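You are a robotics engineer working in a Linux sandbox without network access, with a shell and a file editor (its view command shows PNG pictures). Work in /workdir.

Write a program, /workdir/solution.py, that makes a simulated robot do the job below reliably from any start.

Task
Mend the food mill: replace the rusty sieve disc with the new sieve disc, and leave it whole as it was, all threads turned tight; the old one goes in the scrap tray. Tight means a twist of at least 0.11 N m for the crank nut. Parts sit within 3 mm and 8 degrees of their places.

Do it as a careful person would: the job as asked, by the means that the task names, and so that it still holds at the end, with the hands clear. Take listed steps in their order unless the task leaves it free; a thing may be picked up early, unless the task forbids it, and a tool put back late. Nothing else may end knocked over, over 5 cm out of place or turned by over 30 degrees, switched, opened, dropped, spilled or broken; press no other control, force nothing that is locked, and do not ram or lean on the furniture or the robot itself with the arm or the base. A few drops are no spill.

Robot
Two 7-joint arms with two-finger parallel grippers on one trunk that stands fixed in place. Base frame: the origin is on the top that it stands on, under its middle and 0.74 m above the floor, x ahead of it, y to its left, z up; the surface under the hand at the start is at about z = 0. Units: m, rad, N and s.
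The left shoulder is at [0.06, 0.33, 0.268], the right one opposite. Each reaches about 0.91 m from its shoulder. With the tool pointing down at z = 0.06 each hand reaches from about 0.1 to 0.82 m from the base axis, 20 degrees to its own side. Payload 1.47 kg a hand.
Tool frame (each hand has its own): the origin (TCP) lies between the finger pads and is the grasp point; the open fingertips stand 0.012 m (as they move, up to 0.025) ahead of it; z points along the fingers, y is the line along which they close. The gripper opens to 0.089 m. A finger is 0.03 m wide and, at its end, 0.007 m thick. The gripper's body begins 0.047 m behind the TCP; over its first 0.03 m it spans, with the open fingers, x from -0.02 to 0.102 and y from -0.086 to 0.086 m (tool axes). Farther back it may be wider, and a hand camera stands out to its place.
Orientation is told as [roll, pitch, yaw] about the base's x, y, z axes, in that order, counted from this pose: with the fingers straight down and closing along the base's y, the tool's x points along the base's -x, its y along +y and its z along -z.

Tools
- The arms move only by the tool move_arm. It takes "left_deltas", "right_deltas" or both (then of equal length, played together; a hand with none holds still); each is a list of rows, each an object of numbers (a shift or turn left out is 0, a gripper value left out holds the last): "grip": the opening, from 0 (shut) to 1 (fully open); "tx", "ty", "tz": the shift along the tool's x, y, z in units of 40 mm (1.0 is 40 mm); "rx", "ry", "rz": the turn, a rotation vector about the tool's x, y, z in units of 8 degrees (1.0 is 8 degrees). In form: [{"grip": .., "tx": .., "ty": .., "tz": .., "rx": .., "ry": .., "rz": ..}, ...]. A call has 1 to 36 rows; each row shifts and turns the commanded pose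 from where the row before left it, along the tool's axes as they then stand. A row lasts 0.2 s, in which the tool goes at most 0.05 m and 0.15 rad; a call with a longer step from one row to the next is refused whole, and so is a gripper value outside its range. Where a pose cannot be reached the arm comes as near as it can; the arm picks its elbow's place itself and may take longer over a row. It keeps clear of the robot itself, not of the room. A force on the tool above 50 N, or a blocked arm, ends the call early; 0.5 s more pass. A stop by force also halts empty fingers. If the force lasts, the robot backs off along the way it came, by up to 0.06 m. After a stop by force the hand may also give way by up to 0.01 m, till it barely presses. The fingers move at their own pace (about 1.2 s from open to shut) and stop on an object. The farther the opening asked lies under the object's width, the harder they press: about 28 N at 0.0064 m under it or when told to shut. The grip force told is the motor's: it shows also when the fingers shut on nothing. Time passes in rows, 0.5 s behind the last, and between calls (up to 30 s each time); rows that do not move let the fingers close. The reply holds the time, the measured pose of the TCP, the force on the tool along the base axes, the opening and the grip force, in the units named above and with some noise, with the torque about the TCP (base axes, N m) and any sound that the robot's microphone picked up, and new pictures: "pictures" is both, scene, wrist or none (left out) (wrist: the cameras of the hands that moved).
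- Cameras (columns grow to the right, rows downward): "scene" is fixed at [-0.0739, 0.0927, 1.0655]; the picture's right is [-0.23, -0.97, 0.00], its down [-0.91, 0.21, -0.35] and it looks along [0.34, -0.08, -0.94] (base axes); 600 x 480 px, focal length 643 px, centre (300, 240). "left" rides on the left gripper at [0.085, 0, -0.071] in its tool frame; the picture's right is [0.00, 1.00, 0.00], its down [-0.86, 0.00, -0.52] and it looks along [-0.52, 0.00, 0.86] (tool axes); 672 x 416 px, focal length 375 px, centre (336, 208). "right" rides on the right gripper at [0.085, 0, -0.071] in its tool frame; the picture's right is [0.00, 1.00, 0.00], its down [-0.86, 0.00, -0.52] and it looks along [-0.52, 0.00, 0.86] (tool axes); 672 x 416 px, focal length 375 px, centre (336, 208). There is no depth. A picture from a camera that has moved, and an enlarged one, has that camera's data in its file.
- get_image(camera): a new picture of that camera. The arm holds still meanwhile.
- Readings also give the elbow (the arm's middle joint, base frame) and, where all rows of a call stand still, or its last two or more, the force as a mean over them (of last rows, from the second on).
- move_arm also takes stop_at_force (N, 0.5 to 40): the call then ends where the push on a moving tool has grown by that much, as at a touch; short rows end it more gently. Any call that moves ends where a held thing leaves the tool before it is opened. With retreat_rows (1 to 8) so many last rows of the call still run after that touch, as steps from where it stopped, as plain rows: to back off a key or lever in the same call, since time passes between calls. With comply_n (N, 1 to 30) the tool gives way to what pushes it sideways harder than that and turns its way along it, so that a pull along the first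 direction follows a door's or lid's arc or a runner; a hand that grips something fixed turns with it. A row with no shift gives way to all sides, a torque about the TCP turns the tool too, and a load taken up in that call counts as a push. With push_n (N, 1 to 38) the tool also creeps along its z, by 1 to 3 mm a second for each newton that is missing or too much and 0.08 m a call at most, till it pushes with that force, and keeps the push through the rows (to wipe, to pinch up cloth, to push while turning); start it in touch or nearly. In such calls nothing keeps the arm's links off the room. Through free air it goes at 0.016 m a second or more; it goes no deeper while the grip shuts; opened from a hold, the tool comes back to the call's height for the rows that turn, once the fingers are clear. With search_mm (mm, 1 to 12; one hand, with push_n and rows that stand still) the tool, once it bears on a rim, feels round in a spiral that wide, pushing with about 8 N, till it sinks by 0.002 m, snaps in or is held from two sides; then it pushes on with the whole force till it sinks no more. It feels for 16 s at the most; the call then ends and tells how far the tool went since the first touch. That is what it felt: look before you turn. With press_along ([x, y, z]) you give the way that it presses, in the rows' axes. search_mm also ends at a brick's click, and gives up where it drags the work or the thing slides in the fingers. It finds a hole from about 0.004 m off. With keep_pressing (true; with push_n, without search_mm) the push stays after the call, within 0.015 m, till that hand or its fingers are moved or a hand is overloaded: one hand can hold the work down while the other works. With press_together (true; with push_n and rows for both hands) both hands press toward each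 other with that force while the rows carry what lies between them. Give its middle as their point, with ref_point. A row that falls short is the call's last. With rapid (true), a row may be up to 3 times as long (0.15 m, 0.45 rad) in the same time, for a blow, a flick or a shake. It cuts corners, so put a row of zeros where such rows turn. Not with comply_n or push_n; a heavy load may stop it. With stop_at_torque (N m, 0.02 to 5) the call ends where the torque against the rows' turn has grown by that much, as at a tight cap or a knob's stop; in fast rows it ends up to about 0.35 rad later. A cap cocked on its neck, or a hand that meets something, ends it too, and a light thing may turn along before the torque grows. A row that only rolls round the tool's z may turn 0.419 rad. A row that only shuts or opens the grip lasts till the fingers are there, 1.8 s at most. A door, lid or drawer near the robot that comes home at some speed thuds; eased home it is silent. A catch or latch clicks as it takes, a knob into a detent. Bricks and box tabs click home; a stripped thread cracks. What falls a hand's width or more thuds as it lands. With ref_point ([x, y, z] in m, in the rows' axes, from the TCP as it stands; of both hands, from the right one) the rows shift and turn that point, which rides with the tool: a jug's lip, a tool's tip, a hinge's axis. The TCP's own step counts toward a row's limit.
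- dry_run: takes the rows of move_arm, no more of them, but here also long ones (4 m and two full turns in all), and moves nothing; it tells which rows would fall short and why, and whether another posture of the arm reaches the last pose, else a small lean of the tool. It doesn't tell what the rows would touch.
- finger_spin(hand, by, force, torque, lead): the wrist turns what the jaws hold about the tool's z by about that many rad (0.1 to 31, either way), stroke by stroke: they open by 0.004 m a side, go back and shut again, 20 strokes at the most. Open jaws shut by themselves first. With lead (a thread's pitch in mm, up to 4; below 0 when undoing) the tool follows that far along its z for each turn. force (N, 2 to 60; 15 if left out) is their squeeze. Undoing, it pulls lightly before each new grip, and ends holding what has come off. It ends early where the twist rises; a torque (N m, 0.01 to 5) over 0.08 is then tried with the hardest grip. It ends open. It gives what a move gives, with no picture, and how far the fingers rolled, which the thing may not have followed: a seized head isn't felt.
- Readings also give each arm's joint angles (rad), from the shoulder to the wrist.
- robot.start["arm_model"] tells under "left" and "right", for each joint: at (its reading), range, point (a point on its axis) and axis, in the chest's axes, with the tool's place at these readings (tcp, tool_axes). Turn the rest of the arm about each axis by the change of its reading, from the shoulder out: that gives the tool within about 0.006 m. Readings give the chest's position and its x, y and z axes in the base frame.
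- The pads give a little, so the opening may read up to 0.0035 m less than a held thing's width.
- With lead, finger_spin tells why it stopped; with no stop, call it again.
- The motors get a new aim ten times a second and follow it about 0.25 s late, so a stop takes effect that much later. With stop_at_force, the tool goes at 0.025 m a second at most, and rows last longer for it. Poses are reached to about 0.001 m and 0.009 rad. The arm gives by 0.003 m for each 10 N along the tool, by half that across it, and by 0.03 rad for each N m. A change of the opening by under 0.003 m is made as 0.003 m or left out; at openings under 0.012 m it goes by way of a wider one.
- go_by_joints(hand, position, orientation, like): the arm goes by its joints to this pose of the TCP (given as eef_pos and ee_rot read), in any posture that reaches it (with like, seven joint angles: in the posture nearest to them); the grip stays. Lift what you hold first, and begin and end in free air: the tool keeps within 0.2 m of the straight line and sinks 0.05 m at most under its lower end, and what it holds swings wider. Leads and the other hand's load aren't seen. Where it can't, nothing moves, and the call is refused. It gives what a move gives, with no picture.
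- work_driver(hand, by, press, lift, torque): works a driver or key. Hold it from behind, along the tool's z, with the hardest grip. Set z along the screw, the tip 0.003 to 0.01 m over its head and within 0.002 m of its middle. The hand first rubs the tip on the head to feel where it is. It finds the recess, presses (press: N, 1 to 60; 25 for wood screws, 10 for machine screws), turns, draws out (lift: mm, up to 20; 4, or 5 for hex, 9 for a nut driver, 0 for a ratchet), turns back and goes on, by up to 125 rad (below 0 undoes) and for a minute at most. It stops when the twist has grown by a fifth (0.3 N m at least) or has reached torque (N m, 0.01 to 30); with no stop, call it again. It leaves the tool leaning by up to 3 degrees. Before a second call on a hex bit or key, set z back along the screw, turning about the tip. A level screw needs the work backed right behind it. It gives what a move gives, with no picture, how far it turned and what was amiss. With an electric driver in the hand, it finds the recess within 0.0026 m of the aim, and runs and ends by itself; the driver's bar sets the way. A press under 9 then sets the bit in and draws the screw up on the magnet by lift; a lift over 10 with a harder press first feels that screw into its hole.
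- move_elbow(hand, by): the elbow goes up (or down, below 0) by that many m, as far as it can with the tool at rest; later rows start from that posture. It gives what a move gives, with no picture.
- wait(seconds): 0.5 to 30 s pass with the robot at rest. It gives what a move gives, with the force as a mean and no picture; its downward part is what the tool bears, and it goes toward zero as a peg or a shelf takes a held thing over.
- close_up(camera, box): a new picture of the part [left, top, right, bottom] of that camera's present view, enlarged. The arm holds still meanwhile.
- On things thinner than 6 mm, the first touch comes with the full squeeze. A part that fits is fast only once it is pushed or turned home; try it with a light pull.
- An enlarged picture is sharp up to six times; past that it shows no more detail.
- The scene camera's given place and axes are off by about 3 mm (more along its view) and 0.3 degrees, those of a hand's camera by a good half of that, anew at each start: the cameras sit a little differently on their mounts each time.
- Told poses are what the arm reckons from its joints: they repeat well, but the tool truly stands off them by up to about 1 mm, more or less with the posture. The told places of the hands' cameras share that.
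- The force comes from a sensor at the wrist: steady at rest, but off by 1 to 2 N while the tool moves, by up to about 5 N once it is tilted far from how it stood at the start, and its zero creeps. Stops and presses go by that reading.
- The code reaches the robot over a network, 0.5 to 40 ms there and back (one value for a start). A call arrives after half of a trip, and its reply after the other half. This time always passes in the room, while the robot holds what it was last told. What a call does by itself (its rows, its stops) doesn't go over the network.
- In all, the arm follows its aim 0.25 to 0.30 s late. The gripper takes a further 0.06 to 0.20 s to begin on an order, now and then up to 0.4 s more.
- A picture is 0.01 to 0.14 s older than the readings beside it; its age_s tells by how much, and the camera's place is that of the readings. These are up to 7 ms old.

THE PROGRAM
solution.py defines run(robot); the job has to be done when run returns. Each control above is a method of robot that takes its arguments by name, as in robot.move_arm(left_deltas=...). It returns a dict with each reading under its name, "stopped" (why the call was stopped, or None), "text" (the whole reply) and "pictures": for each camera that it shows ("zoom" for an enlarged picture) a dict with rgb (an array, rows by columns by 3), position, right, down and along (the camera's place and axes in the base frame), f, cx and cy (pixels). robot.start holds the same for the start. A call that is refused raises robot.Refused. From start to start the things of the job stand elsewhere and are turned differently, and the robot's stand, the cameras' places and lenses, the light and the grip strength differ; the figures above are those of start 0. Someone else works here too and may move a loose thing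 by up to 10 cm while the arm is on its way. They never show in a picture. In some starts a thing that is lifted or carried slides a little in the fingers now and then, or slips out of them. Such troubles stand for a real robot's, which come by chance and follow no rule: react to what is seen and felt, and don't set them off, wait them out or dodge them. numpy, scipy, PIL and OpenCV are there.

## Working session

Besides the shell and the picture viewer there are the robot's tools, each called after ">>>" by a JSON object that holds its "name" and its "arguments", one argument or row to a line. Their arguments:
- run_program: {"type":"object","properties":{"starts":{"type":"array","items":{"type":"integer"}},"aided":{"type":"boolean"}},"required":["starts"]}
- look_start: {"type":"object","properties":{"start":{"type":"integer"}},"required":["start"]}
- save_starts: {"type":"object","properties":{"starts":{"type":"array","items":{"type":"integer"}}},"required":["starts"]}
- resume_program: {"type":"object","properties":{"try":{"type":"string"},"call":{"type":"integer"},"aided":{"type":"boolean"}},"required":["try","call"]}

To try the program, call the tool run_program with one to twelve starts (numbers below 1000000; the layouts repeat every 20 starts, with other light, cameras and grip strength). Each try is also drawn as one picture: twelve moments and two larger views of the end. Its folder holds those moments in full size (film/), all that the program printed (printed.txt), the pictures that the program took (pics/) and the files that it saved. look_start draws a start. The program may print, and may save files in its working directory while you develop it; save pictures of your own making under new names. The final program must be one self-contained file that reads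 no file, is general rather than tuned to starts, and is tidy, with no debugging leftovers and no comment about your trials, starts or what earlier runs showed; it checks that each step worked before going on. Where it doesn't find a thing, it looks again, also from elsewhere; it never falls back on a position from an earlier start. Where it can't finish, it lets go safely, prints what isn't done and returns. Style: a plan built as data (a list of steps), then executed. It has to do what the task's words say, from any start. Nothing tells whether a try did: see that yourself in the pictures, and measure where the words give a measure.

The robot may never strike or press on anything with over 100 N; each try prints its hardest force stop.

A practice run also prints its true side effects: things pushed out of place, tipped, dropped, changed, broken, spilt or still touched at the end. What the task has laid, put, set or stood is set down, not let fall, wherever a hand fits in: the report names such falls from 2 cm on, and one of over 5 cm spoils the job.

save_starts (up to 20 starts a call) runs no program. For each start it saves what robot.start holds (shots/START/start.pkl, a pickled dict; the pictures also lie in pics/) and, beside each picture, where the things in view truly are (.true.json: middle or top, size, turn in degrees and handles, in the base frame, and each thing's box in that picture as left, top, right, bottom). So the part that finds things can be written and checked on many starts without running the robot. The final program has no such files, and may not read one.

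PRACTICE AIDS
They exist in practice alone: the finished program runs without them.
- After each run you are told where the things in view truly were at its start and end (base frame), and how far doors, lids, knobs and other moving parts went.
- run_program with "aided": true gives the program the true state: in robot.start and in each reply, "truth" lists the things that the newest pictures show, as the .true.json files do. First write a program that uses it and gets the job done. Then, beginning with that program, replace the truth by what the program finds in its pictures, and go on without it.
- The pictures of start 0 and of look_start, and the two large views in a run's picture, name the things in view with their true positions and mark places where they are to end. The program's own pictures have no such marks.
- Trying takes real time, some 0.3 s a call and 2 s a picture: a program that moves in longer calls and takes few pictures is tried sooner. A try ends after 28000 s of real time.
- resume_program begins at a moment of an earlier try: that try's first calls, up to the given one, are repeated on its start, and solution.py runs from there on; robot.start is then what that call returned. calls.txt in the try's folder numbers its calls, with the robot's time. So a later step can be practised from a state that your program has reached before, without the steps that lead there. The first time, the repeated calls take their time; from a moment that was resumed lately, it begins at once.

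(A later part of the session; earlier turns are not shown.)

```bash
cd /workdir && cat src/f_hand.py
```

```text
# ---------------------------------------------------------------- the arms

TO_TOOL = np.array([-1.0, 1.0, -1.0])       # from a hand's axes to its tool's
STILL = {'tx': 0.0}
FULL_OPENING = 0.0888
WRIST_LIMIT = 2.75
BODY_Z, WRIST_Z = 0.047, 0.247              # where the gripper's body begins, and the wrist's middle, over the TCP
CLEAR_Z = 0.145                             # above the mill and all that lies on the table
TALL, HAND_RADIUS = 0.27, 0.135             # how high an unknown thing may be, and how far the gripper's body stands out
LOOK_DOWN = 0.45                            # the pitch at which the camera looks about straight down


class Slipped(Trouble):
    """A part has left the fingers."""

    def __init__(self, part, pose):
        super().__init__(f'the {part.name} slipped out of the fingers')
        self.part, self.pose = part, pose


class OutOfReach(Trouble):
    """The arm fell short of a pose."""


class Link:
    """The robot, with its newest readings."""

    def __init__(self, robot):
        self.robot, self.readings = robot, dict(robot.start)

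    def call(self, control, **arguments):
        try:
            reply = getattr(self.robot, control)(**arguments)
        except self.robot.Refused as refusal:
            raise Trouble(f'{control} was refused: {refusal}') from refusal
        self.readings.update(reply)
        log_call(self, control, arguments, reply)  #D
        return reply


def row_between(a, b):
    shift = TO_TOOL * (a.R.T @ (b.p - a.p)) / 0.04
    turn = TO_TOOL * Rotation.from_matrix(a.R.T @ b.R).as_rotvec() / np.radians(8)
    return dict(zip(('tx', 'ty', 'tz', 'rx', 'ry', 'rz'), map(float, np.r_[shift, turn])))


def roll_rows(angle, rate, lead=0.0):
    """Rows that turn about the fingers' axis, anticlockwise from above, and rise by lead for each turn."""
    count = int(np.ceil(abs(angle) / rate))
    return [{'rz': float(-angle / count / np.radians(8)), 'tz': float(-lead * angle / count / (2 * np.pi) / 0.04)} for _ in range(count)]


def lift_row(by):
    return {'tz': -by / 0.04}


def grip_row(opening):
    return {'grip': float(min(1.0, opening / FULL_OPENING))}


@cache
def hull(opening):
    """Points that fill the fingers and cover the gripper's body and the wrist, in the hand's frame."""
    wrist = [ring(radius, z, 24) for radius, z in ((0.05, 0.13), (0.076, 0.2), (0.11, 0.215), (0.126, 0.25))]
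    boxes = finger_boxes(opening) + [((-0.102, -0.086, z), (0.02, 0.086, z)) for z in (BODY_Z, 0.08)]
    return np.vstack([lattice(*box, 0.007) for box in boxes] + wrist)


@cache
def swept_hull(opening, width):
    """Like hull, for a hand that comes down and shuts its fingers to that width."""
    return np.vstack([hull(opening) + by * UP for by in (0, 0.03, 0.06)] + [lattice(*box, 0.005) for box in finger_boxes(width)[::4]])


def fits_round(points, hold):
    """Whether the fingers can come down round these points (hand's frame) and shut for this hold."""
    x, y, z = points[:, 0], np.abs(points[:, 1]), points[:, 2]
    in_the_way = (x > -0.102) & (x < 0.02) & (y < 0.086) & (z > BODY_Z - 0.003)
    for low, high in finger_boxes(hold.opening)[:4]:
        in_the_way |= (np.abs(x) < high[0]) & (y > hold.width / 2 + 0.002) & (y < high[1]) & (z > low[2])
    return not in_the_way.any()


class Hand:
    """One arm. Its roll is the hand's yaw counted from the line out of its base; the wrist allows 0 to 2 pi."""

    def __init__(self, link, name, table):
        self.link, self.name, self.table = link, name, table
        self.side = 1 if name == 'left' else -1
        self.base = np.array([0.06, 0.33 * self.side, 0.0])
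        self.mount, self.palette = None, None       # of its camera
        self.part, self.hold = None, None           # what it holds, with that part's pose in its frame
        self.idle_force = 0.0                       # the upward force that it read before it last gripped
        self.gripped_width = 0.0                    # and the opening after that
        self.tried = []                             # poses that are not worth a second try

    def reading(self, name):
        return self.link.readings[f'{self.name}_{name}']

    @property
    def pose(self):
        return Pose(np.array(self.reading('eef_pos')), Rotation.from_euler('xyz', self.reading('ee_rot')).as_matrix())

    @property
    def opening(self):
        return self.reading('opening')

    @property
    def wrist(self):
        return self.reading('joint angles')[6]

    @property
    def twist(self):
        return self.reading('wrist_torque')[2]

    def bearing(self, point):
        return float(np.arctan2(point[1] - self.base[1], point[0] - self.base[0]))

    def yaw_for(self, point, roll):
        return self.bearing(point) + self.side * roll

    def yaw_with_wrist(self, point, wrist):
        """The hand's yaw over the point with its wrist at that angle, in the arm's present posture."""
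        return self.pose.yaw + self.bearing(point) - self.bearing(self.pose.p) + self.side * (wrist - self.wrist)

    def roll_for(self, point, yaw):
        return (self.side * (yaw - self.bearing(point))) % (2 * np.pi)

    @property
    def easy_roll(self):
        return float(np.clip(self.wrist + np.pi, 0.9, 5.4))

    def over(self, point, z, roll, pitch=0.0):
        return Pose.at(at_height(point, z), self.yaw_for(point, roll), pitch)

    def room_to_turn(self, direction):
        """How far the wrist can still turn anticlockwise (direction 1) or clockwise (-1)."""
        return WRIST_LIMIT - self.side * direction * self.wrist

    def strain(self, pose):
        """How awkward the pose is for the arm; from 1 on it is hardly in reach."""
        roll, wrist = self.roll_for(pose.p, pose.yaw), pose.backed(WRIST_Z).p
        span = np.linalg.norm(wrist - self.base - 0.268 * UP)
        return (0.02 * abs(roll - self.easy_roll) + max(0.0, abs(roll - np.pi) - 2.45)
                + 10 * max(0.0, 0.22 - span, span - 0.66) + 30 * max(0.0, 0.16 - self.past_trunk(wrist)))

    def past_trunk(self, places):
        """How near to the trunk's axis the line from the arm's base to these places comes."""
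        offsets = (places - self.base) * (1, 1, 0)
        share = np.clip(-(offsets @ self.base) / ((offsets ** 2).sum(axis=-1) + 1e-9), 0, 1)
        return np.linalg.norm(self.base + offsets * share[..., None], axis=-1)

    def discomfort(self, places):
        """How far places on the table lie outside the ring that is easy to reach, behind the trunk or by the other arm."""
        reach, from_other = (np.linalg.norm((places - self.base * (1, way, 0))[..., :2], axis=-1) for way in (1, -1))
        excesses = 0.28 - reach, reach - 0.58, 0.2 - self.past_trunk(places), 0.18 - places[..., 0], 0.36 - from_other
        return sum(np.maximum(0, excess) for excess in excesses)

    def play(self, rows, **options):
        """Plays the rows; tells whether a stop that the options ask for ended them."""
        for first in range(0, len(rows), 36):
            stopped = self.link.call('move_arm', **{f'{self.name}_deltas': rows[first:first + 36]}, **options)['stopped']
            if self.part and ('left the tool' in (stopped or '') or self.opening < min(0.008, self.gripped_width - 0.005)):
                part, self.part = self.part, None
                raise Slipped(part, self.pose @ self.hold)
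            if stopped and options and 'asked' in stopped:
                return True
            if stopped:
                raise Trouble(stopped)
        return False

    def path(self, a, b, step, most=np.inf):
        """Poses from a to b, the wrist's way round and wide of the arm's own base."""
        sweep, turn = wrap(self.bearing(b.p) - self.bearing(a.p)), wrap(b.yaw - a.yaw)
        if min(a.p[2], b.p[2]) > CLEAR_Z + 0.02:
            turn = min(turn + np.array([-2, 0, 2]) * np.pi,
                       key=lambda t: max(abs(self.wrist + self.side * (t - sweep)), 2.9) + 0.01 * abs(t))

        def place(share):
            point = a.p + share * (b.p - a.p)
            least = min(0.27, (1 - share) * apart(a.p, self.base) + share * apart(b.p, self.base))
            return point + heading(self.bearing(point)) * max(0.0, least - apart(point, self.base))

        length = 20 * np.linalg.norm(np.diff([place(share) for share in np.linspace(0, 1, 21)], axis=0), axis=1).max()
        count = int(np.clip(np.ceil(max(length / step, (abs(turn) + np.linalg.norm(b.lean - a.lean)) / 0.14)), 1, most))
        return [Pose(place(share), turned((a.yaw + share * turn) * UP) @ turned(a.lean + share * (b.lean - a.lean)))
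                for share in np.arange(1, count + 1) / count]

    def rows_through(self, poses):
        return [row_between(a, b) for a, b in zip([self.pose] + poses, poses)]

    def is_at(self, target):
        return np.linalg.norm(self.pose.p - target.p) < 0.008 and self.pose.angle_to(target) < 0.08

    def go(self, target, step=0.035, opening=None):
        """Goes to the pose and comes to rest there."""
        rows = self.rows_through(self.path(self.pose, target, step))
        if opening is not None:
            rows[0].update(grip_row(opening))
        self.play(rows + [STILL] * 3)
        if not self.is_at(target):
            self.tried.append(target)
            raise OutOfReach(f'the {self.name} hand fell short of {target.p.round(3)}')

    def settle(self, target, tolerance):
        for _ in range(5):
            if apart(self.pose.p, target.p) < tolerance and self.pose.angle_to(target) < 0.012:
                return
            self.go(target)

    def feel(self, target, force, slowly=0.01, crawl=0.002):
        """Goes to the pose, at a crawl over the last stretch; tells whether it met a push before."""
        here = self.pose
        way = np.linalg.norm(target.p - here.p)
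        near = Pose(target.p + (here.p - target.p) * slowly / way, target.R) if way > slowly else here
        poses = ([] if near is here else self.path(here, near, 0.005)) + self.path(near, target, crawl)
        return self.play(self.rows_through(poses), stop_at_force=force)

    def slide(self, target, force, slowly=0.01):
        """Feels on through a passing drag; tells whether it got there."""
        for _ in range(4):
            before = self.pose.p
            if not self.feel(target, force, slowly):
                return True
            if np.linalg.norm(self.pose.p - before) < 0.002:
                break
        return False

    def lowest(self, R):
        """How far under the TCP the lowest point of the hand or of its part lies, in this attitude."""
        points = np.vstack([hull(0.04)] + ([self.hold.apply(self.part.shape.cloud)] if self.part else []))
        return float(-(points @ R[2]).min())

    def clear(self, pose):
        """The pose, raised if need be until the hand and its part pass over everything."""
        return Pose(at_height(pose.p, max(pose.p[2], CLEAR_Z + self.lowest(pose.R))), pose.R)

    def rise(self, by_feel=False):
        """Up to the clear height. A hand that leans first draws back along its fingers, and ends upright."""
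        if self.pose.tilt > 0.2 and self.pose.p[2] < 0.11:
            self.slide(self.pose.backed(0.06), 7, slowly=0.001)
        up = self.clear(self.pose)
        with suppress(OutOfReach):
            if up.p[2] > self.pose.p[2] + 0.006:
                if not by_feel:
                    self.go(up, step=0.02)
                elif not self.slide(up, 7, slowly=0.001):
                    raise Trouble(f'the {self.name} hand is caught')
        if up.tilt > 0.5:
            upright = self.clear(Pose.at(up.p, up.yaw))
            with suppress(OutOfReach):
                self.go(upright)
            self.arrive(upright)

    def route(self, target):
        """Poses at the clear height from here to over the target, with the hand upright on the way."""
        if apart(self.pose.p, target.p) < 0.02 and self.pose.angle_to(target) < 0.3:
            return []
        first, last = self.clear(self.pose), self.clear(target)
        ending = ([self.clear(Pose.at(last.p, last.yaw))] if last.tilt > 0.5 else []) + [last]
        return [first] + self.detour(first, ending[0]) + ending

    def detour(self, a, b):
        """Poses between a and b that draw the hand up and in from what may be tall; none if the straight way is free."""
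        room = self.table.headroom()
        if min(a.p[2], b.p[2]) > TALL + 0.05 or room(np.linspace(a.p, b.p, 20)).min() > HAND_RADIUS:
            return []
        rays = np.array([heading(angle) for angle in np.linspace(self.bearing(a.p), self.bearing(b.p), 20)])
        reach = max(np.arange(0.7, 0.27, -0.02), key=lambda reach: min(HAND_RADIUS, room(self.base + reach * rays).min()))
        high = [Pose(at_height(pose.p, max(pose.p[2], TALL - BODY_Z + 0.01)), pose.R) for pose in (a, b)]
        drawn = [Pose(pose.p - max(0.0, apart(pose.p, self.base) - reach) * ray, pose.R) for pose, ray in zip(high, rays[[0, -1]])]
        stops = [a, high[0], *drawn, high[1], b]
        return [pose for before, pose in zip(stops, stops[1:-1]) if np.linalg.norm(pose.p - before.p) > 0.01 or pose.angle_to(before) > 0.1]

    def reaches(self, *targets):
        """Whether a dry run gets to the first pose and on through the others, be it with some straying on the way."""
        if any(apart(pose.p, targets[0].p) < 0.03 and pose.angle_to(targets[0]) < 0.25 for pose in self.tried):
            return False
        stops = [self.pose] + self.route(targets[0]) + list(targets)
        legs = [self.path(a, b, 0.08, most=6) for a, b in zip(stops, stops[1:])]
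        reply = self.link.call('dry_run', **{f'{self.name}_deltas': self.rows_through(list(chain(*legs)))})
        short = re.search(r'fall short: row (?:\d+, )*(\d+)', reply['text'])
        return not short or int(short[1]) < sum(map(len, legs[:-len(targets)]))

    def travel(self, target, opening=None):
        """Goes to the pose over whatever is in the way."""
        if self.route(target):
            self.rise()
        stops = self.route(target)[1:]
        for stop in stops:
            if stop.p[2] < TALL and self.table.headroom()(stop.p) < 0.1 and self.feel(stop, 8, slowly=0.001):
                self.tried.append(target)
                raise Trouble(f'the {self.name} hand met something on its way')
            with suppress(OutOfReach):
                self.go(stop, opening=opening)
        if stops:
            self.arrive(stops[-1])
            self.raise_elbow()
        if stops and stops[-1].p[2] == target.p[2]:
            return
        if not stops and opening is not None:
            self.play([grip_row(opening)])
        if target.p[2] < min(self.pose.p[2] - 0.01, self.clear(target).p[2]) and self.feel(target, 6, slowly=0.001):
            self.tried.append(target)
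            raise Trouble(f'the {self.name} hand met something on its way down')
        self.go(target, step=0.02)

    def arrive(self, target):
        """Where the arm has fallen short of a pose in free air, goes there by way of its natural posture high over the table."""
        if self.is_at(target):
            return
        with suppress(OutOfReach):
            self.go(self.clear(self.pose.raised(-0.1)).raised(0.1))
        high = Pose(at_height(target.p, max(target.p[2], self.pose.p[2])), target.R)
        like = [-self.side * self.bearing(target.p), -0.5, 0.0, 2.4, 0.0, 1.3, self.roll_for(target.p, target.yaw) - np.pi]
        try:
            self.link.call('go_by_joints', hand=self.name, position=high.p.tolist(), like=[float(angle) for angle in like],
                           orientation=Rotation.from_matrix(high.R).as_euler('xyz').tolist())
        except Trouble as trouble:
            raise OutOfReach(str(trouble)) from trouble
        self.go(target)

    def raise_elbow(self):
        """An elbow that has sunk aside uses up the wrist's range."""
        if self.pose.tilt < 0.2 and abs(wrap(self.wrist + np.pi - self.roll_for(self.pose.p, self.pose.yaw))) > 0.55:
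            self.link.call('move_elbow', hand=self.name, by=0.3)

    def rest(self):
        place = self.base + 0.32 * heading(self.side) + 0.36 * UP
        if np.linalg.norm(self.pose.p - place) > 0.03:
            self.travel(self.over(place, place[2], self.easy_roll))

    def shut_on(self, part, width):
        self.idle_force = self.reading('force')[2]
        self.play([grip_row(0.0)])
        self.gripped_width = self.opening
        if abs(self.opening - width) > 0.0032:
            raise Trouble(f'the fingers shut to {self.opening} m, not on the {part.name}')

    def let_go(self):
        self.part = None
        self.play([grip_row(max(self.opening + 0.016, 0.038 if self.opening > 0.01 else 0.0))])

    def regrip(self, height, direction):
        """Opens a little, winds the wrist back for a stroke in that direction and shuts again at that height."""
        self.play([grip_row(self.gripped_width + 0.01)] + roll_rows(-direction * self.room_to_turn(-direction), 0.41) + [STILL] * 2)
        self.play([lift_row(height - self.pose.p[2]), STILL, grip_row(0.0)])
        if abs(self.opening - self.gripped_width) > 0.004:
            raise Trouble(f'the {self.name} hand lost its grip')

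    def tug(self):
        """Pulls a millimetre at a time and reads the force at rest; tells whether what it holds is fast."""
        for count in range(1, 7):
            self.play([lift_row(0.001)] + [STILL] * 3)
            note('tug', self.pose.p[2], self.reading('force'), self.idle_force)  #D
            if self.reading('force')[2] < self.idle_force - 2.5:
                self.play([lift_row(-0.001 * count)])
                return True
        return False
```

```bash
cd /workdir && cat src/h_scene.py
```

```text
# ---------------------------------------------------------------- knowing what is where

VIEWPOINTS = [((0.38, 0.30), 0.5), ((0.33, 0.22), 1.4), ((0.38, 0.5), 2.6)]     # place, mirrored for the right hand, and roll
MORE_VIEWPOINTS = [((0.36, 0.02), 0.9), ((0.26, 0.1), 4.4)]
SEARCH_PLACES = [(0.3, 0.0), (0.32, -0.35), (0.32, 0.35), (0.6, -0.3), (0.6, 0.3), (0.25, -0.62), (0.25, 0.62)]


def stands(pose):
    """Whether a thing stands upright on the table or on the tray's floor."""
    return pose.tilt < 0.12 and pose.p[2] < TRAY_FLOOR + 0.003


class Scene:
    """What is known of the things, and the ways of looking that keep it up to date."""

    def __init__(self, robot):
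        link, self.table = Link(robot), Table()
        self.left, self.right = Hand(link, 'left', self.table), Hand(link, 'right', self.table)
        self.working = None     # the hand in use; the other one rests
        self.mill = None        # its pose, with the origin on the table
        self.seats = {part: Pose(part.seat_z * UP) for part in (OLD_DISC, *STACK)}
        self.fitted = {}        # the parts on the post; their poses, like the seats, in the mill's frame
        self.lying = {}         # the poses of the loose things
        self.lost = {}          # the last known poses of the things that have to be looked for
        self.shunned = []       # places where something unknown lies

    def pose_of(self, thing):
        return self.mill @ self.fitted[thing] if thing in self.fitted else self.lying[thing]

    def middle_of(self, thing):
        return self.pose_of(thing).apply(thing.shape.middle)

    def neighbours(self, part, gap):
        """The other loose things that come within gap of the part's middle, nearest first."""
        gaps = {other: apart(self.middle_of(other), self.middle_of(part)) - other.radius for other in self.lying if other is not part}
        return sorted((other for other in gaps if gaps[other] < gap), key=gaps.get)

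    def forget(self, thing):
        self.fitted.pop(thing, None)
        self.lying.pop(thing, None)

    def lose(self, thing, pose):
        self.forget(thing)
        self.lost[thing] = pose

    def put(self, thing, pose):
        """Notes where a thing is: on the post, standing, or however it has come to lie."""
        self.forget(thing)
        self.lost.pop(thing, None)
        if apart(pose.p, self.mill.p) < 0.004 and pose.tilt < 0.45 and pose.p[2] > 0.02:
            self.fitted[thing] = self.mill.inverse() @ pose
        elif stands(pose):
            self.lying[thing] = Pose.at(at_height(pose.p, TRAY_FLOOR * self.over_tray(pose.p)), pose.yaw)
        else:
            self.lying[thing] = pose

    def over_tray(self, point, margin=0.0):
        return TRAY in self.lying and bool(np.abs(self.lying[TRAY].inverse().apply(point)[:2]).max() < 0.078 - margin)

    def over_mill(self, point):
        return apart(point, self.mill.p) < RIM_RADIUS + 0.01

    def in_the_way(self, hand, but=None):
        """The shapes, with their poses, that may hide something from this hand's camera."""
        shapes = [(part.shape, self.pose_of(part)) for part in self.fitted if part is not but]
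        return shapes + [(RIM, self.mill)] + ([(hand.part.shape, hand.pose @ hand.hold)] if hand.part else [])

    def footprints(self, tall_only=False):
        circles = [(self.mill.p, RIM_RADIUS if tall_only else 0.11)]
        circles += [(self.mill.apply([-x, 0, 0]), 0.015) for x in (0.11, 0.14, 0.17, 0.195)]
        circles += [(place, 0.02) for place in self.shunned if not tall_only]
        return circles + [(self.middle_of(thing), thing.radius) for thing in self.lying if thing is PADDLE or not tall_only]

    def relief(self, but=None):
        """What may be in the way; of a part on the post, only the loose things."""
        self.table.explain(self.footprints())
        things = self.lying if but in self.fitted else (*self.fitted, *self.lying)
        clouds = [self.pose_of(thing).apply(thing.shape.cloud) for thing in things if thing is not but]
        return Relief(self.table, np.vstack(clouds + [self.mill.apply(MILL_CLOUD)] * (but not in self.fitted)))

    # -------- looking

    def look(self, hand):
        picture = hand.link.call('get_image', camera=hand.name)['pictures'][hand.name]
        view = View(picture, hand.pose, hand.opening, hand.mount or Pose(), hand.palette)
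        hand.palette = view.palette
        if not hand.part:
            self.table.take_in(view)
        log_view(self, hand, view)  #D
        return view

    def view_from(self, hand, pose):
        """A view from that pose, or from as near to it as the arm gets."""
        with suppress(OutOfReach):
            hand.travel(pose, opening=None if hand.part else FULL_OPENING)
        return self.look(hand)

    def overviews(self, hand, viewpoints):
        return (self.view_from(hand, hand.over((x, y * hand.side), 0.42, roll, LOOK_DOWN)) for (x, y), roll in viewpoints)

    def views_round(self, hand, place, z):
        """Three views of the place, from different sides."""
        point = hand.base + np.clip(apart(place, hand.base), 0.26, 0.58) * heading(hand.bearing(place))
        rolls = (1.3, 3.1, 4.9) if hand.easy_roll < np.pi else (4.9, 3.1, 1.3)
        return (self.view_from(hand, hand.over(point, z, roll, 0.15 if z < 0.3 else 0.35)) for roll in rolls)

    def survey(self):
        views, middle = [], np.array([0.32, 0.0, 0.0])
        for viewpoints in (VIEWPOINTS, MORE_VIEWPOINTS):
            for hand in (self.left, self.right):
                self.use(hand, calibrated=False)
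                views += self.overviews(hand, viewpoints)
            centre = find_rim(views, middle, 0.4)
            yaw = None if centre is None else find_handle(views, centre)
            found = {thing: max((find_standing(view, thing, middle, 0.6) for view in views), key=lambda fit: fit[0])[1] for thing in (TRAY, NEW_DISC)}
            if yaw is not None and all(found.values()):
                self.mill, self.lying = Pose.at(centre, yaw), found
                self.table.explain(self.footprints())
                return
        raise Trouble('the mill, the tray and the new disc are not all to be seen')

    def use(self, hand, calibrated=True):
        """Gets the other hand out of the way."""
        (self.left if hand is self.right else self.right).rest()
        self.working = hand
        if calibrated and hand.mount is None:
            self.calibrate(hand)

    def calibrate(self, hand):
        """Looks at the mill's rim from all sides, to learn how the camera sits on the hand."""
        views = []
        for roll, z in ((0.8, 0.24), (2.35, 0.175), (3.9, 0.22), (5.45, 0.175)):
            hand.travel(hand.over(self.mill.p, z, roll), opening=0.05)
            views.append(self.look(hand))
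            if self.track_mill(hand, views[-1]) > 0.015:
                raise Trouble('the mill has moved')
        mount, centre = calibrate(views, self.mill.p)
        note('mount', hand.name, mount.p * 1e3, np.degrees(mount.lean), [round(quality([view], RIM, Pose(centre)), 2) for view in views])  #D
        yaw = find_handle(views, centre)
        if yaw is None or min(quality([view], RIM, Pose(centre)) for view in views) < 0.6:
            raise Trouble('the views of the mill do not agree')
        hand.mount, self.mill = mount, Pose.at(centre, yaw)
        return views

    def study_mill(self):
        """Notes how the crank and the paddle stand, to put them back the same way."""
        hand = self.right
        self.use(hand, calibrated=False)
        views = self.calibrate(hand)
        self.fitted = {part: self.seats[part] for part in (OLD_DISC, NUT)}
        guesses = [self.mill @ Pose.at(CRANK.seat_z * UP, yaw) for yaw in yaws_of(CRANK, 0.08)]
        score, crank = locate(views, CRANK.shape, guesses, (0.002, 0.002, 0), FLAT, self.in_the_way(hand))
        note('crank', score, crank.p, np.degrees(crank.yaw))  #D
        if score < 0.36:
            raise Trouble('the crank is not to be seen on the mill')
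        self.fitted[CRANK] = self.seats[CRANK] = Pose.at(CRANK.seat_z * UP, crank.yaw - self.mill.yaw)
        seats = [Pose.at(PADDLE.seat_z * UP, self.seats[CRANK].yaw + k * np.pi / 2) for k in range(4)]
        note('paddle', [round(quality(views, PADDLE.shape, self.mill @ seat, self.in_the_way(hand)), 2) for seat in seats])  #D
        self.seats[PADDLE] = max(seats, key=lambda seat: quality(views, PADDLE.shape, self.mill @ seat, self.in_the_way(hand)))
        self.fitted[PADDLE] = self.seats[PADDLE]

    def track_mill(self, hand, view):
        """Brings the mill's pose up to date, with more views if need be; tells by how much its place changed."""
        before = self.mill.p
        centre = find_rim([view], before, 0.014, self.in_the_way(hand), depth=0.0 if hand.mount else 0.008)
        if centre is not None:
            yaw = find_handle([view], centre, self.in_the_way(hand))
            self.mill = Pose.at(centre, self.mill.yaw if yaw is None else yaw)
            compare('food mill bowl', self.mill)  #D
            return apart(centre, before)
        for view in chain(self.views_round(hand, before, 0.32), self.overviews(hand, VIEWPOINTS + MORE_VIEWPOINTS)):
            centre = find_rim([view], before, 0.25, self.in_the_way(hand)[-1:])
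            yaw = None if centre is None else find_handle([view], centre, self.in_the_way(hand)[-1:])
            if yaw is not None:
                self.mill = Pose.at(centre, yaw)
                return np.inf
        raise Trouble('the mill is not to be seen')

    def track(self, hand, view, thing):
        """Brings the pose of a standing or fitted thing up to date; tells by how much it changed."""
        if thing in self.fitted:
            return self.track_mill(hand, view)
        before = self.lying[thing]
        _, pose = find_standing(view, thing, before.p, 0.16, self.in_the_way(hand), before)
        if pose is None:
            self.lose(thing, before)
            self.seek(thing)
            return np.inf
        compare(thing.name, pose)  #D
        self.lying[thing] = pose if thing.period else Pose(pose.p, before.R)
        return apart(pose.p, before.p) + (0.03 * abs(wrap(pose.yaw - before.yaw, thing.period)) if thing.period else 0)

    def seek(self, thing):
        """Looks for a lost thing: closely where it was last, and then all over the table, until it is sure."""
        last, best = self.lost[thing], (0, None)
        for place, z in [(last.p, 0.24), (last.p, 0.42)] + [(at_height(place, 0.0), 0.42) for place in SEARCH_PLACES]:
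            spare, pose = self.look_for(thing, place, z, last)
            for _ in range(3):
                if pose is not None and thing is not TRAY and (z > 0.3 or apart(pose.p, place) > 0.05):
                    place, z = pose.p, 0.24
                    spare, pose = self.look_for(thing, place, z, pose)
            best = max(best, (spare, pose), key=lambda fit: fit[0])
            if spare > 0.1:
                break
        if best[1] is None:
            raise Trouble(f'the {thing.name} is not to be seen')
        compare(thing.name, best[1])  #D
        self.put(thing, best[1])

    def look_for(self, thing, place, z, guess):
        hand = min((self.left, self.right), key=lambda hand: hand.discomfort(place) + 0.05 * (hand is not self.working) - bool(hand.part))
        self.use(hand)
        outward = (place - self.mill.p) * (1, 1, 0)
        under_rim = 0.03 < np.linalg.norm(outward) < 0.16 and place[2] < 0.06 and not in_bowl(place - self.mill.p, 0.0)
        views = list(self.views_round(hand, self.mill.p + 0.17 * outward / np.linalg.norm(outward) if under_rim else place, z))
        if apart(place, self.mill.p) < 0.1:
            self.track_mill(hand, views[-1])
        return self.make_out(hand, views, thing, place, z, guess)

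    def make_out(self, hand, views, thing, place, z, guess):
        for part in (CRANK, PADDLE):        # a knock may have turned them
            if part in self.fitted and apart(place, self.mill.p) < 0.3:
                pose = find_near(views, part, self.pose_of(part), self.in_the_way(hand, but=part), loose=part is CRANK)
                self.fitted[part] = self.mill.inverse() @ pose if pose else self.fitted[part]
        others = self.in_the_way(hand) + [(other.shape, pose) for other, pose in self.lying.items()]
        if thing is TRAY:
            return max((find_standing(view, thing, place, z, others) for view in views), key=lambda fit: fit[0])
        views = [view.kept_to(self.table.ground(), self.mill) for view in views]
        return find_fallen(views, thing, place, z, self.mill, others, self.table.headroom(), [guess, self.mill @ self.seats[thing]])

    def see_in_place(self, hand, view, part, loose=False):
        """Checks that the part is close to where it should be, and notes where exactly."""
        pose = find_near([view], part, self.pose_of(part), self.in_the_way(hand, but=part), loose)
        if pose is None:
            self.lose(part, self.pose_of(part))
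            raise Trouble(f'the {part.name} is not where it was expected')
        compare(part.name, pose)  #D
        if part in self.fitted:
            self.fitted[part] = self.mill.inverse() @ pose
        else:
            self.lying[part] = pose
        if part is CRANK and part in self.fitted:       # the paddle turns with it
            self.fitted[PADDLE] = Pose.at(PADDLE.seat_z * UP, self.fitted[CRANK].yaw + self.seats[PADDLE].yaw - self.seats[CRANK].yaw)
        return pose

    def see_hold(self, hand, view):
        """Notes how the part sits in the fingers; tells whether it could be seen."""
        hold = find_held(view, hand.part, hand.hold)
        hand.hold = hold or hand.hold
        compare(hand.part.name, hold and hand.pose @ hold)  #D
        return hold is not None
```

```bash
cd /workdir && cat src/i_handling.py
```

```text
# ---------------------------------------------------------------- taking parts and putting them down

PALM_Z = 0.072          # the TCP's height where the palm touches the post
HOLD_DOWN, EASE_OFF = lift_row(-0.0012), lift_row(0.0012)   # a push on the nut keeps the mill from turning along


class Handling(Scene):
    """Takes parts from wherever they are, and sets them down."""

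    def __init__(self, robot):
        super().__init__(robot)
        self.free_turn = 0.0    # how far the nut can surely be turned before it bears

    # -------- choosing

    @staticmethod
    def first_in_reach(hand, options, limit):
        """Of the options (cost, poses to go through, choice), the cheapest choice that the arm can carry out."""
        failed = []
        for cost, poses, choice in sorted(options, key=lambda option: option[0]):
            if cost > limit or len(failed) > 24:
                break
            if all(poses[0].angle_to(pose) > 0.16 or apart(poses[0].p, pose.p) > 0.07 for pose in failed):
                if hand.reaches(*poses):
                    note('chosen', hand.name, cost, len(options), len(failed), poses[-1].p, np.degrees(poses[-1].lean), hand.roll_for(poses[-1].p, poses[-1].yaw))  #D
                    return choice
                failed.append(poses[0])
        note('none', hand.name, len(options), len(failed), min([option[0] for option in options], default=0))  #D
        return None

    def poised(self, grasp):
        """The pose from which the hand comes at a part, along its fingers."""
        return grasp.backed(max(0.055, (0.175 if self.over_mill(grasp.p) else 0.095) - grasp.p[2]))

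    def ways_to_take(self, hand, part, holds):
        pose, seat, relief = self.pose_of(part), self.mill @ self.seats[part], self.relief(but=part)
        all_clear = part in self.fitted and not self.neighbours(part, 0.05)
        for hold in holds:
            grasp = hold.grasp(pose)
            if grasp.tilt > 1.15 or part in self.fitted and hold.pose.tilt > 0.01:
                continue
            cost = hold.cost + hand.strain(grasp) + 10 * max(0.0, -hold.pose.apply(part.shape.middle)[0]) * (part is CRANK)
            if part.period and part.is_held_true(hold.pose):
                cost += max(0.0, abs(hand.roll_for(seat.p, seat.yaw - hold.pose.yaw) - np.pi) - 2.2)
            for extra, variant in ((0.0, hold), (0.6, replace(hold, spread=0.009))):
                if not all_clear:
                    extra += relief.crowding(grasp.apply(swept_hull(variant.opening, hold.width)))
                if extra < np.inf and (part in self.fitted or fits_round(hold.pose.apply(part.shape.cloud), variant)):
                    yield cost + extra, (self.poised(grasp), grasp), variant
                    break

    def choose_hold(self, part, may_uncover):
        """The hand to take the part with, and its hold: if possible one that the part can be fitted with."""
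        hands = (self.left, self.right) if part is OLD_DISC else (self.right, self.left)
        for askew in (False, True):
            for hand in hands:
                if apart(self.pose_of(part).p, hand.base) < 0.8:
                    self.use(hand)
                    options = list(self.ways_to_take(hand, part, part.all_holds if askew else part.true_holds))
                    hold = self.first_in_reach(hand, options, 9 if askew else 1.5)
                    if hold:
                        return hand, hold
        if may_uncover and part in self.lying and self.uncover(part):
            return self.choose_hold(part, may_uncover)
        self.left.tried, self.right.tried = [], []
        if part in self.lying:
            self.lose(part, self.lying[part])
        raise Trouble(f'there is no way to take the {part.name}')

    def uncover(self, part):
        """Lays aside what keeps the fingers from a fallen part, which may come along with it; tells whether there was such a thing."""
        covers = [other for other in self.neighbours(part, part.radius + 0.03) if other is not TRAY]
        if in_bowl(self.middle_of(part) - self.mill.p, 0.0):
            covers += sorted(self.fitted, key=lambda other: -other.seat_z)
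        if covers:
            hand = self.fetch(covers[0], may_uncover=False)
            self.lose(part, self.lying[part])
            self.park(hand)
            self.seek(part)
        return bool(covers)

    def spot_for(self, hand):
        """A free place for the held part: near the mill, in easy reach, and away from all that is tall or unknown."""
        spots = self.table.grid.reshape(-1, 3)
        way = self.mill.p + np.linspace(0.2, 1.0, 6)[:, None, None] * (spots - self.mill.p)
        room, headroom = self.table.room(self.footprints())(spots), self.table.headroom()(way)
        hand_room = self.table.room(self.footprints(tall_only=True) + [(foot, 0.1) for foot in ROBOT_FEET])(spots)
        lacks = [(12, hand.part.radius + 0.05 - room), (5, 0.13 - hand_room), (0.7 if hand.hold.tilt < 0.5 else 4, 0.2 - hand_room),
                 (2, HAND_RADIUS + 0.1 - headroom[-1]), (3, HAND_RADIUS + 0.01 - headroom.min(axis=0))]
        cost = np.linalg.norm(spots - self.mill.p, axis=1) + 5 * hand.discomfort(spots) + sum(weight * np.maximum(0, lack) for weight, lack in lacks)
        log_map(self, spots[cost.argmin()], cost.min())  #D
        return spots[cost.argmin()]

    def placing(self, hand, spot):
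        """The hand's pose that sets its part on the spot, as nearly upright as the hand can lean."""
        hold, shape, relief = hand.hold, hand.part.shape, self.relief()
        righting = np.cross(hold.R[:, 2], UP)
        righting *= hold.tilt / max(np.linalg.norm(righting), 1e-9)
        cloud, body, options = hold.apply(shape.cloud), hull(round(hand.opening + 0.016, 3)), []
        for angle in np.arange(hold.tilt, -1e-6, -0.08):
            lean = turned(righting * angle / max(hold.tilt, 1e-9))
            under_part, under_hand = -(cloud @ lean[2]).min(), -(body @ lean[2]).min()
            fall = max(0.0, under_hand - under_part)
            if fall > 0.01 or angle > 1.15:
                continue
            for roll in np.arange(0.6, 5.75, 0.15):
                R = turned(hand.yaw_for(spot, roll) * UP) @ lean
                pose = Pose(at_height(spot - R @ hold.apply(shape.middle), spot[2] + under_part + fall), R)
                cost = 2 * (hold.tilt - angle) + 20 * fall + hand.strain(pose) + relief.crowding(pose.apply(body))
                options.append((cost, (pose.raised(0.09), pose), pose))
        pose = self.first_in_reach(hand, options, 9)
        if pose is None:
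            raise Trouble(f'there is no way to set the {hand.part.name} down at {spot.round(2)}')
        return pose

    # -------- taking a part

    def fetch(self, part, may_uncover=True):
        """Gets the part into a hand, from the mill or from where it lies; gives that hand."""
        for _ in range(5):
            hand, hold = self.choose_hold(part, may_uncover)
            grip = self.grip_by_sight if part in self.fitted or stands(self.lying[part]) else self.grip_by_feel
            pose = grip(hand, part, hold)
            if pose is not None:
                break
        else:
            raise Trouble(f'the {part.name} does not stay in its place')
        if part is NUT and part in self.fitted:
            self.unscrew(hand)
            pose = hand.pose @ hold.pose
        hand.part, hand.hold = part, hand.pose.inverse() @ pose
        hand.hold.p[1] = hold.pose.p[1]
        self.forget(part)
        hand.rise(by_feel=pose.p[2] > 0.002)
        return hand

    def grip_by_sight(self, hand, part, hold):
        """Comes down round the part, centres the fingers on it and shuts them; gives its pose, or None if it has moved."""
        hand.travel(self.poised(hold.grasp(self.pose_of(part))), opening=hold.opening)
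        view = self.look(hand)
        if self.track(hand, view, part) > 0.012:
            return None
        if part is CRANK and part in self.fitted:
            self.see_in_place(hand, view, part, loose=True)
        grasp = hold.grasp(self.pose_of(part))
        hand.settle(self.poised(grasp), 0.001)
        on_palm = part in self.fitted and grasp.p[2] < PALM_Z
        if hand.feel(grasp, 3, slowly=0.014 if on_palm else 0.004) and not (on_palm and hand.pose.p[2] < PALM_Z + 0.002):
            hand.tried.append(self.poised(grasp))
            raise Trouble(f'the hand met something on its way down to the {part.name}')
        hand.play([STILL])
        pose = self.see_in_place(hand, self.look(hand), part, loose=part is CRANK and part in self.fitted)
        off = (hand.pose.inverse() @ hold.grasp(pose)).p * (1, 1, 0)
        if np.linalg.norm(off) > 0.0012:
            hand.go(Pose(hand.pose.apply(off), hand.pose.R))
        hand.shut_on(part, hold.width)
        return pose

    def grip_by_feel(self, hand, part, hold):
        """Takes a part that lies askew. A touch may shift it, so it counts as lost until it is held."""
        pose = self.lying[part]
        grasp = hold.grasp(pose)
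        self.lose(part, pose)
        hand.tried.append(self.poised(grasp))
        hand.travel(self.poised(grasp), opening=hold.opening)
        hand.settle(self.poised(grasp), 0.001)
        if not hand.slide(grasp, 3, slowly=0.016):
            note('touched', np.linalg.norm(hand.pose.p - grasp.p), hand.reading('force'))  #D
            if np.linalg.norm(hand.pose.p - grasp.p) > 0.005:
                raise Trouble(f'the hand met something on its way to the {part.name}')
            hand.play([lift_row(0.002)])
        if hold.slant:      # it comes into line only as it is lifted
            hand.play([grip_row(0.0)] + hand.rows_through(hand.path(hand.pose, hand.pose.backed(0.02).raised(0.07), 0.006)))
        hand.shut_on(part, hold.width)
        del self.lost[part]
        return hand.pose @ hold.pose if hold.slant else pose

    def nut_turned(self, angle):
        self.fitted[NUT] = Pose(max(NUT.seat_z, self.fitted[NUT].p[2] + PITCH * angle / (2 * np.pi)) * UP)
        self.free_turn = max(0.0, self.free_turn + angle)

    def regrip_nut(self, hand, direction):
        hand.regrip(self.fitted[NUT].p[2] - NUT.true_holds[0].pose.p[2] + 0.0006, direction)

    def unscrew(self, hand):
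        """Turns the gripped nut stroke by stroke, until a light pull shows it to be off its thread."""
        self.nut_turned(0.0)
        if self.fitted[NUT].p[2] > POST_TOP - 0.005 and not hand.tug():
            return
        if hand.room_to_turn(1) < 2.5:
            self.regrip_nut(hand, 1)
        hand.play([HOLD_DOWN] + roll_rows(1.4, 0.06, PITCH) + [EASE_OFF])
        note('loosened', hand.pose.p, hand.reading('force'), hand.twist)  #D
        for _ in range(16):
            angle = hand.room_to_turn(1)
            hand.play(roll_rows(angle, 0.41, PITCH) + [STILL])
            note('undo', self.free_turn, hand.pose.p, hand.reading('force'), hand.opening, hand.wrist)  #D
            if not hand.tug():
                return
            hand.play(roll_rows(-0.4, 0.41, PITCH))     # so that it is not let go on the very end of its thread
            self.nut_turned(angle - 0.4)
            self.regrip_nut(hand, 1)
        raise Trouble('the nut does not come off')

    # -------- putting a part down

    def set_down(self, hand, spot, hold_seen):
        """Lowers the held part by feel until it bears, lets go and looks how it has come to rest."""
        part, target = hand.part, self.placing(hand, spot)
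        if hand.pose.angle_to(target) > 0.5 or apart(hand.pose.p, target.p) > 0.07:
            hand.travel(target.raised(0.09))
        hand.go(Pose(at_height(target.p, hand.pose.p[2]), target.R))
        bears = hand.feel(target.raised(-0.014), 3, slowly=0.024, crawl=0.0025)
        note('contact', bears, hand.pose.p[2] - target.p[2], np.degrees((hand.pose @ hand.hold).tilt))  #D
        if hold_seen and (not bears or hand.pose.p[2] > target.p[2] + 0.016):
            raise Trouble(f'the {part.name} did not come to stand')
        pose = Pose(at_height(hand.pose.p, target.p[2]), hand.pose.R) @ hand.hold
        hand.let_go()
        self.lose(part, pose)
        hand.go(hand.pose.backed(0.07), step=0.02)
        if hold_seen and pose.tilt < 0.12 and target.tilt < 0.35:
            self.put(part, Pose.at(at_height(pose.p, 0.0), pose.yaw))
            self.track(hand, self.look(hand), part)
        else:
            self.seek(part)

    def park(self, hand):
        """Sets the held part down on a free place."""
        part, spot = hand.part, self.spot_for(hand)
        self.shunned.append(spot)       # until it has proved good
        hand.travel(self.placing(hand, spot).raised(0.09))
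        view = self.look(hand)
        hold_seen = self.see_hold(hand, view) and not self.lost       # a lost part may hang on the held one
        ground = spot + np.vstack([ring(share * (part.radius + 0.015), 0.0, 24) for share in (0.3, 0.55, 0.8, 1.0)])
        held = hand.pose @ hand.hold
        ground = ground[view.open_to(ground, [(part.shape, Pose(held.p + shift, held.R)) for shift in ring(0.005, 0.0, 6)])]
        note('ground', len(ground), view.shows_table(ground).sum())  #D
        if hold_seen and np.count_nonzero(~view.shows_table(ground)) > 12:
            raise Trouble('something lies on the chosen place')
        self.set_down(hand, spot, hold_seen)
        self.shunned.pop()

    def is_scrapped(self, part):
        return part is OLD_DISC and part in self.lying and self.over_tray(self.lying[part].p, 0.054) and self.middle_of(part)[2] < 0.025

    def lay_aside(self, part):
        """Gets the part to stand upright on the open table; one that has fallen over may take several rounds."""
        for _ in range(6):
            if self.is_scrapped(part) or part in self.lying and stands(self.lying[part]) and not self.neighbours(part, 0.0):
                return
            self.park(self.fetch(part))
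        raise Trouble(f'the {part.name} does not come to stand upright')
```

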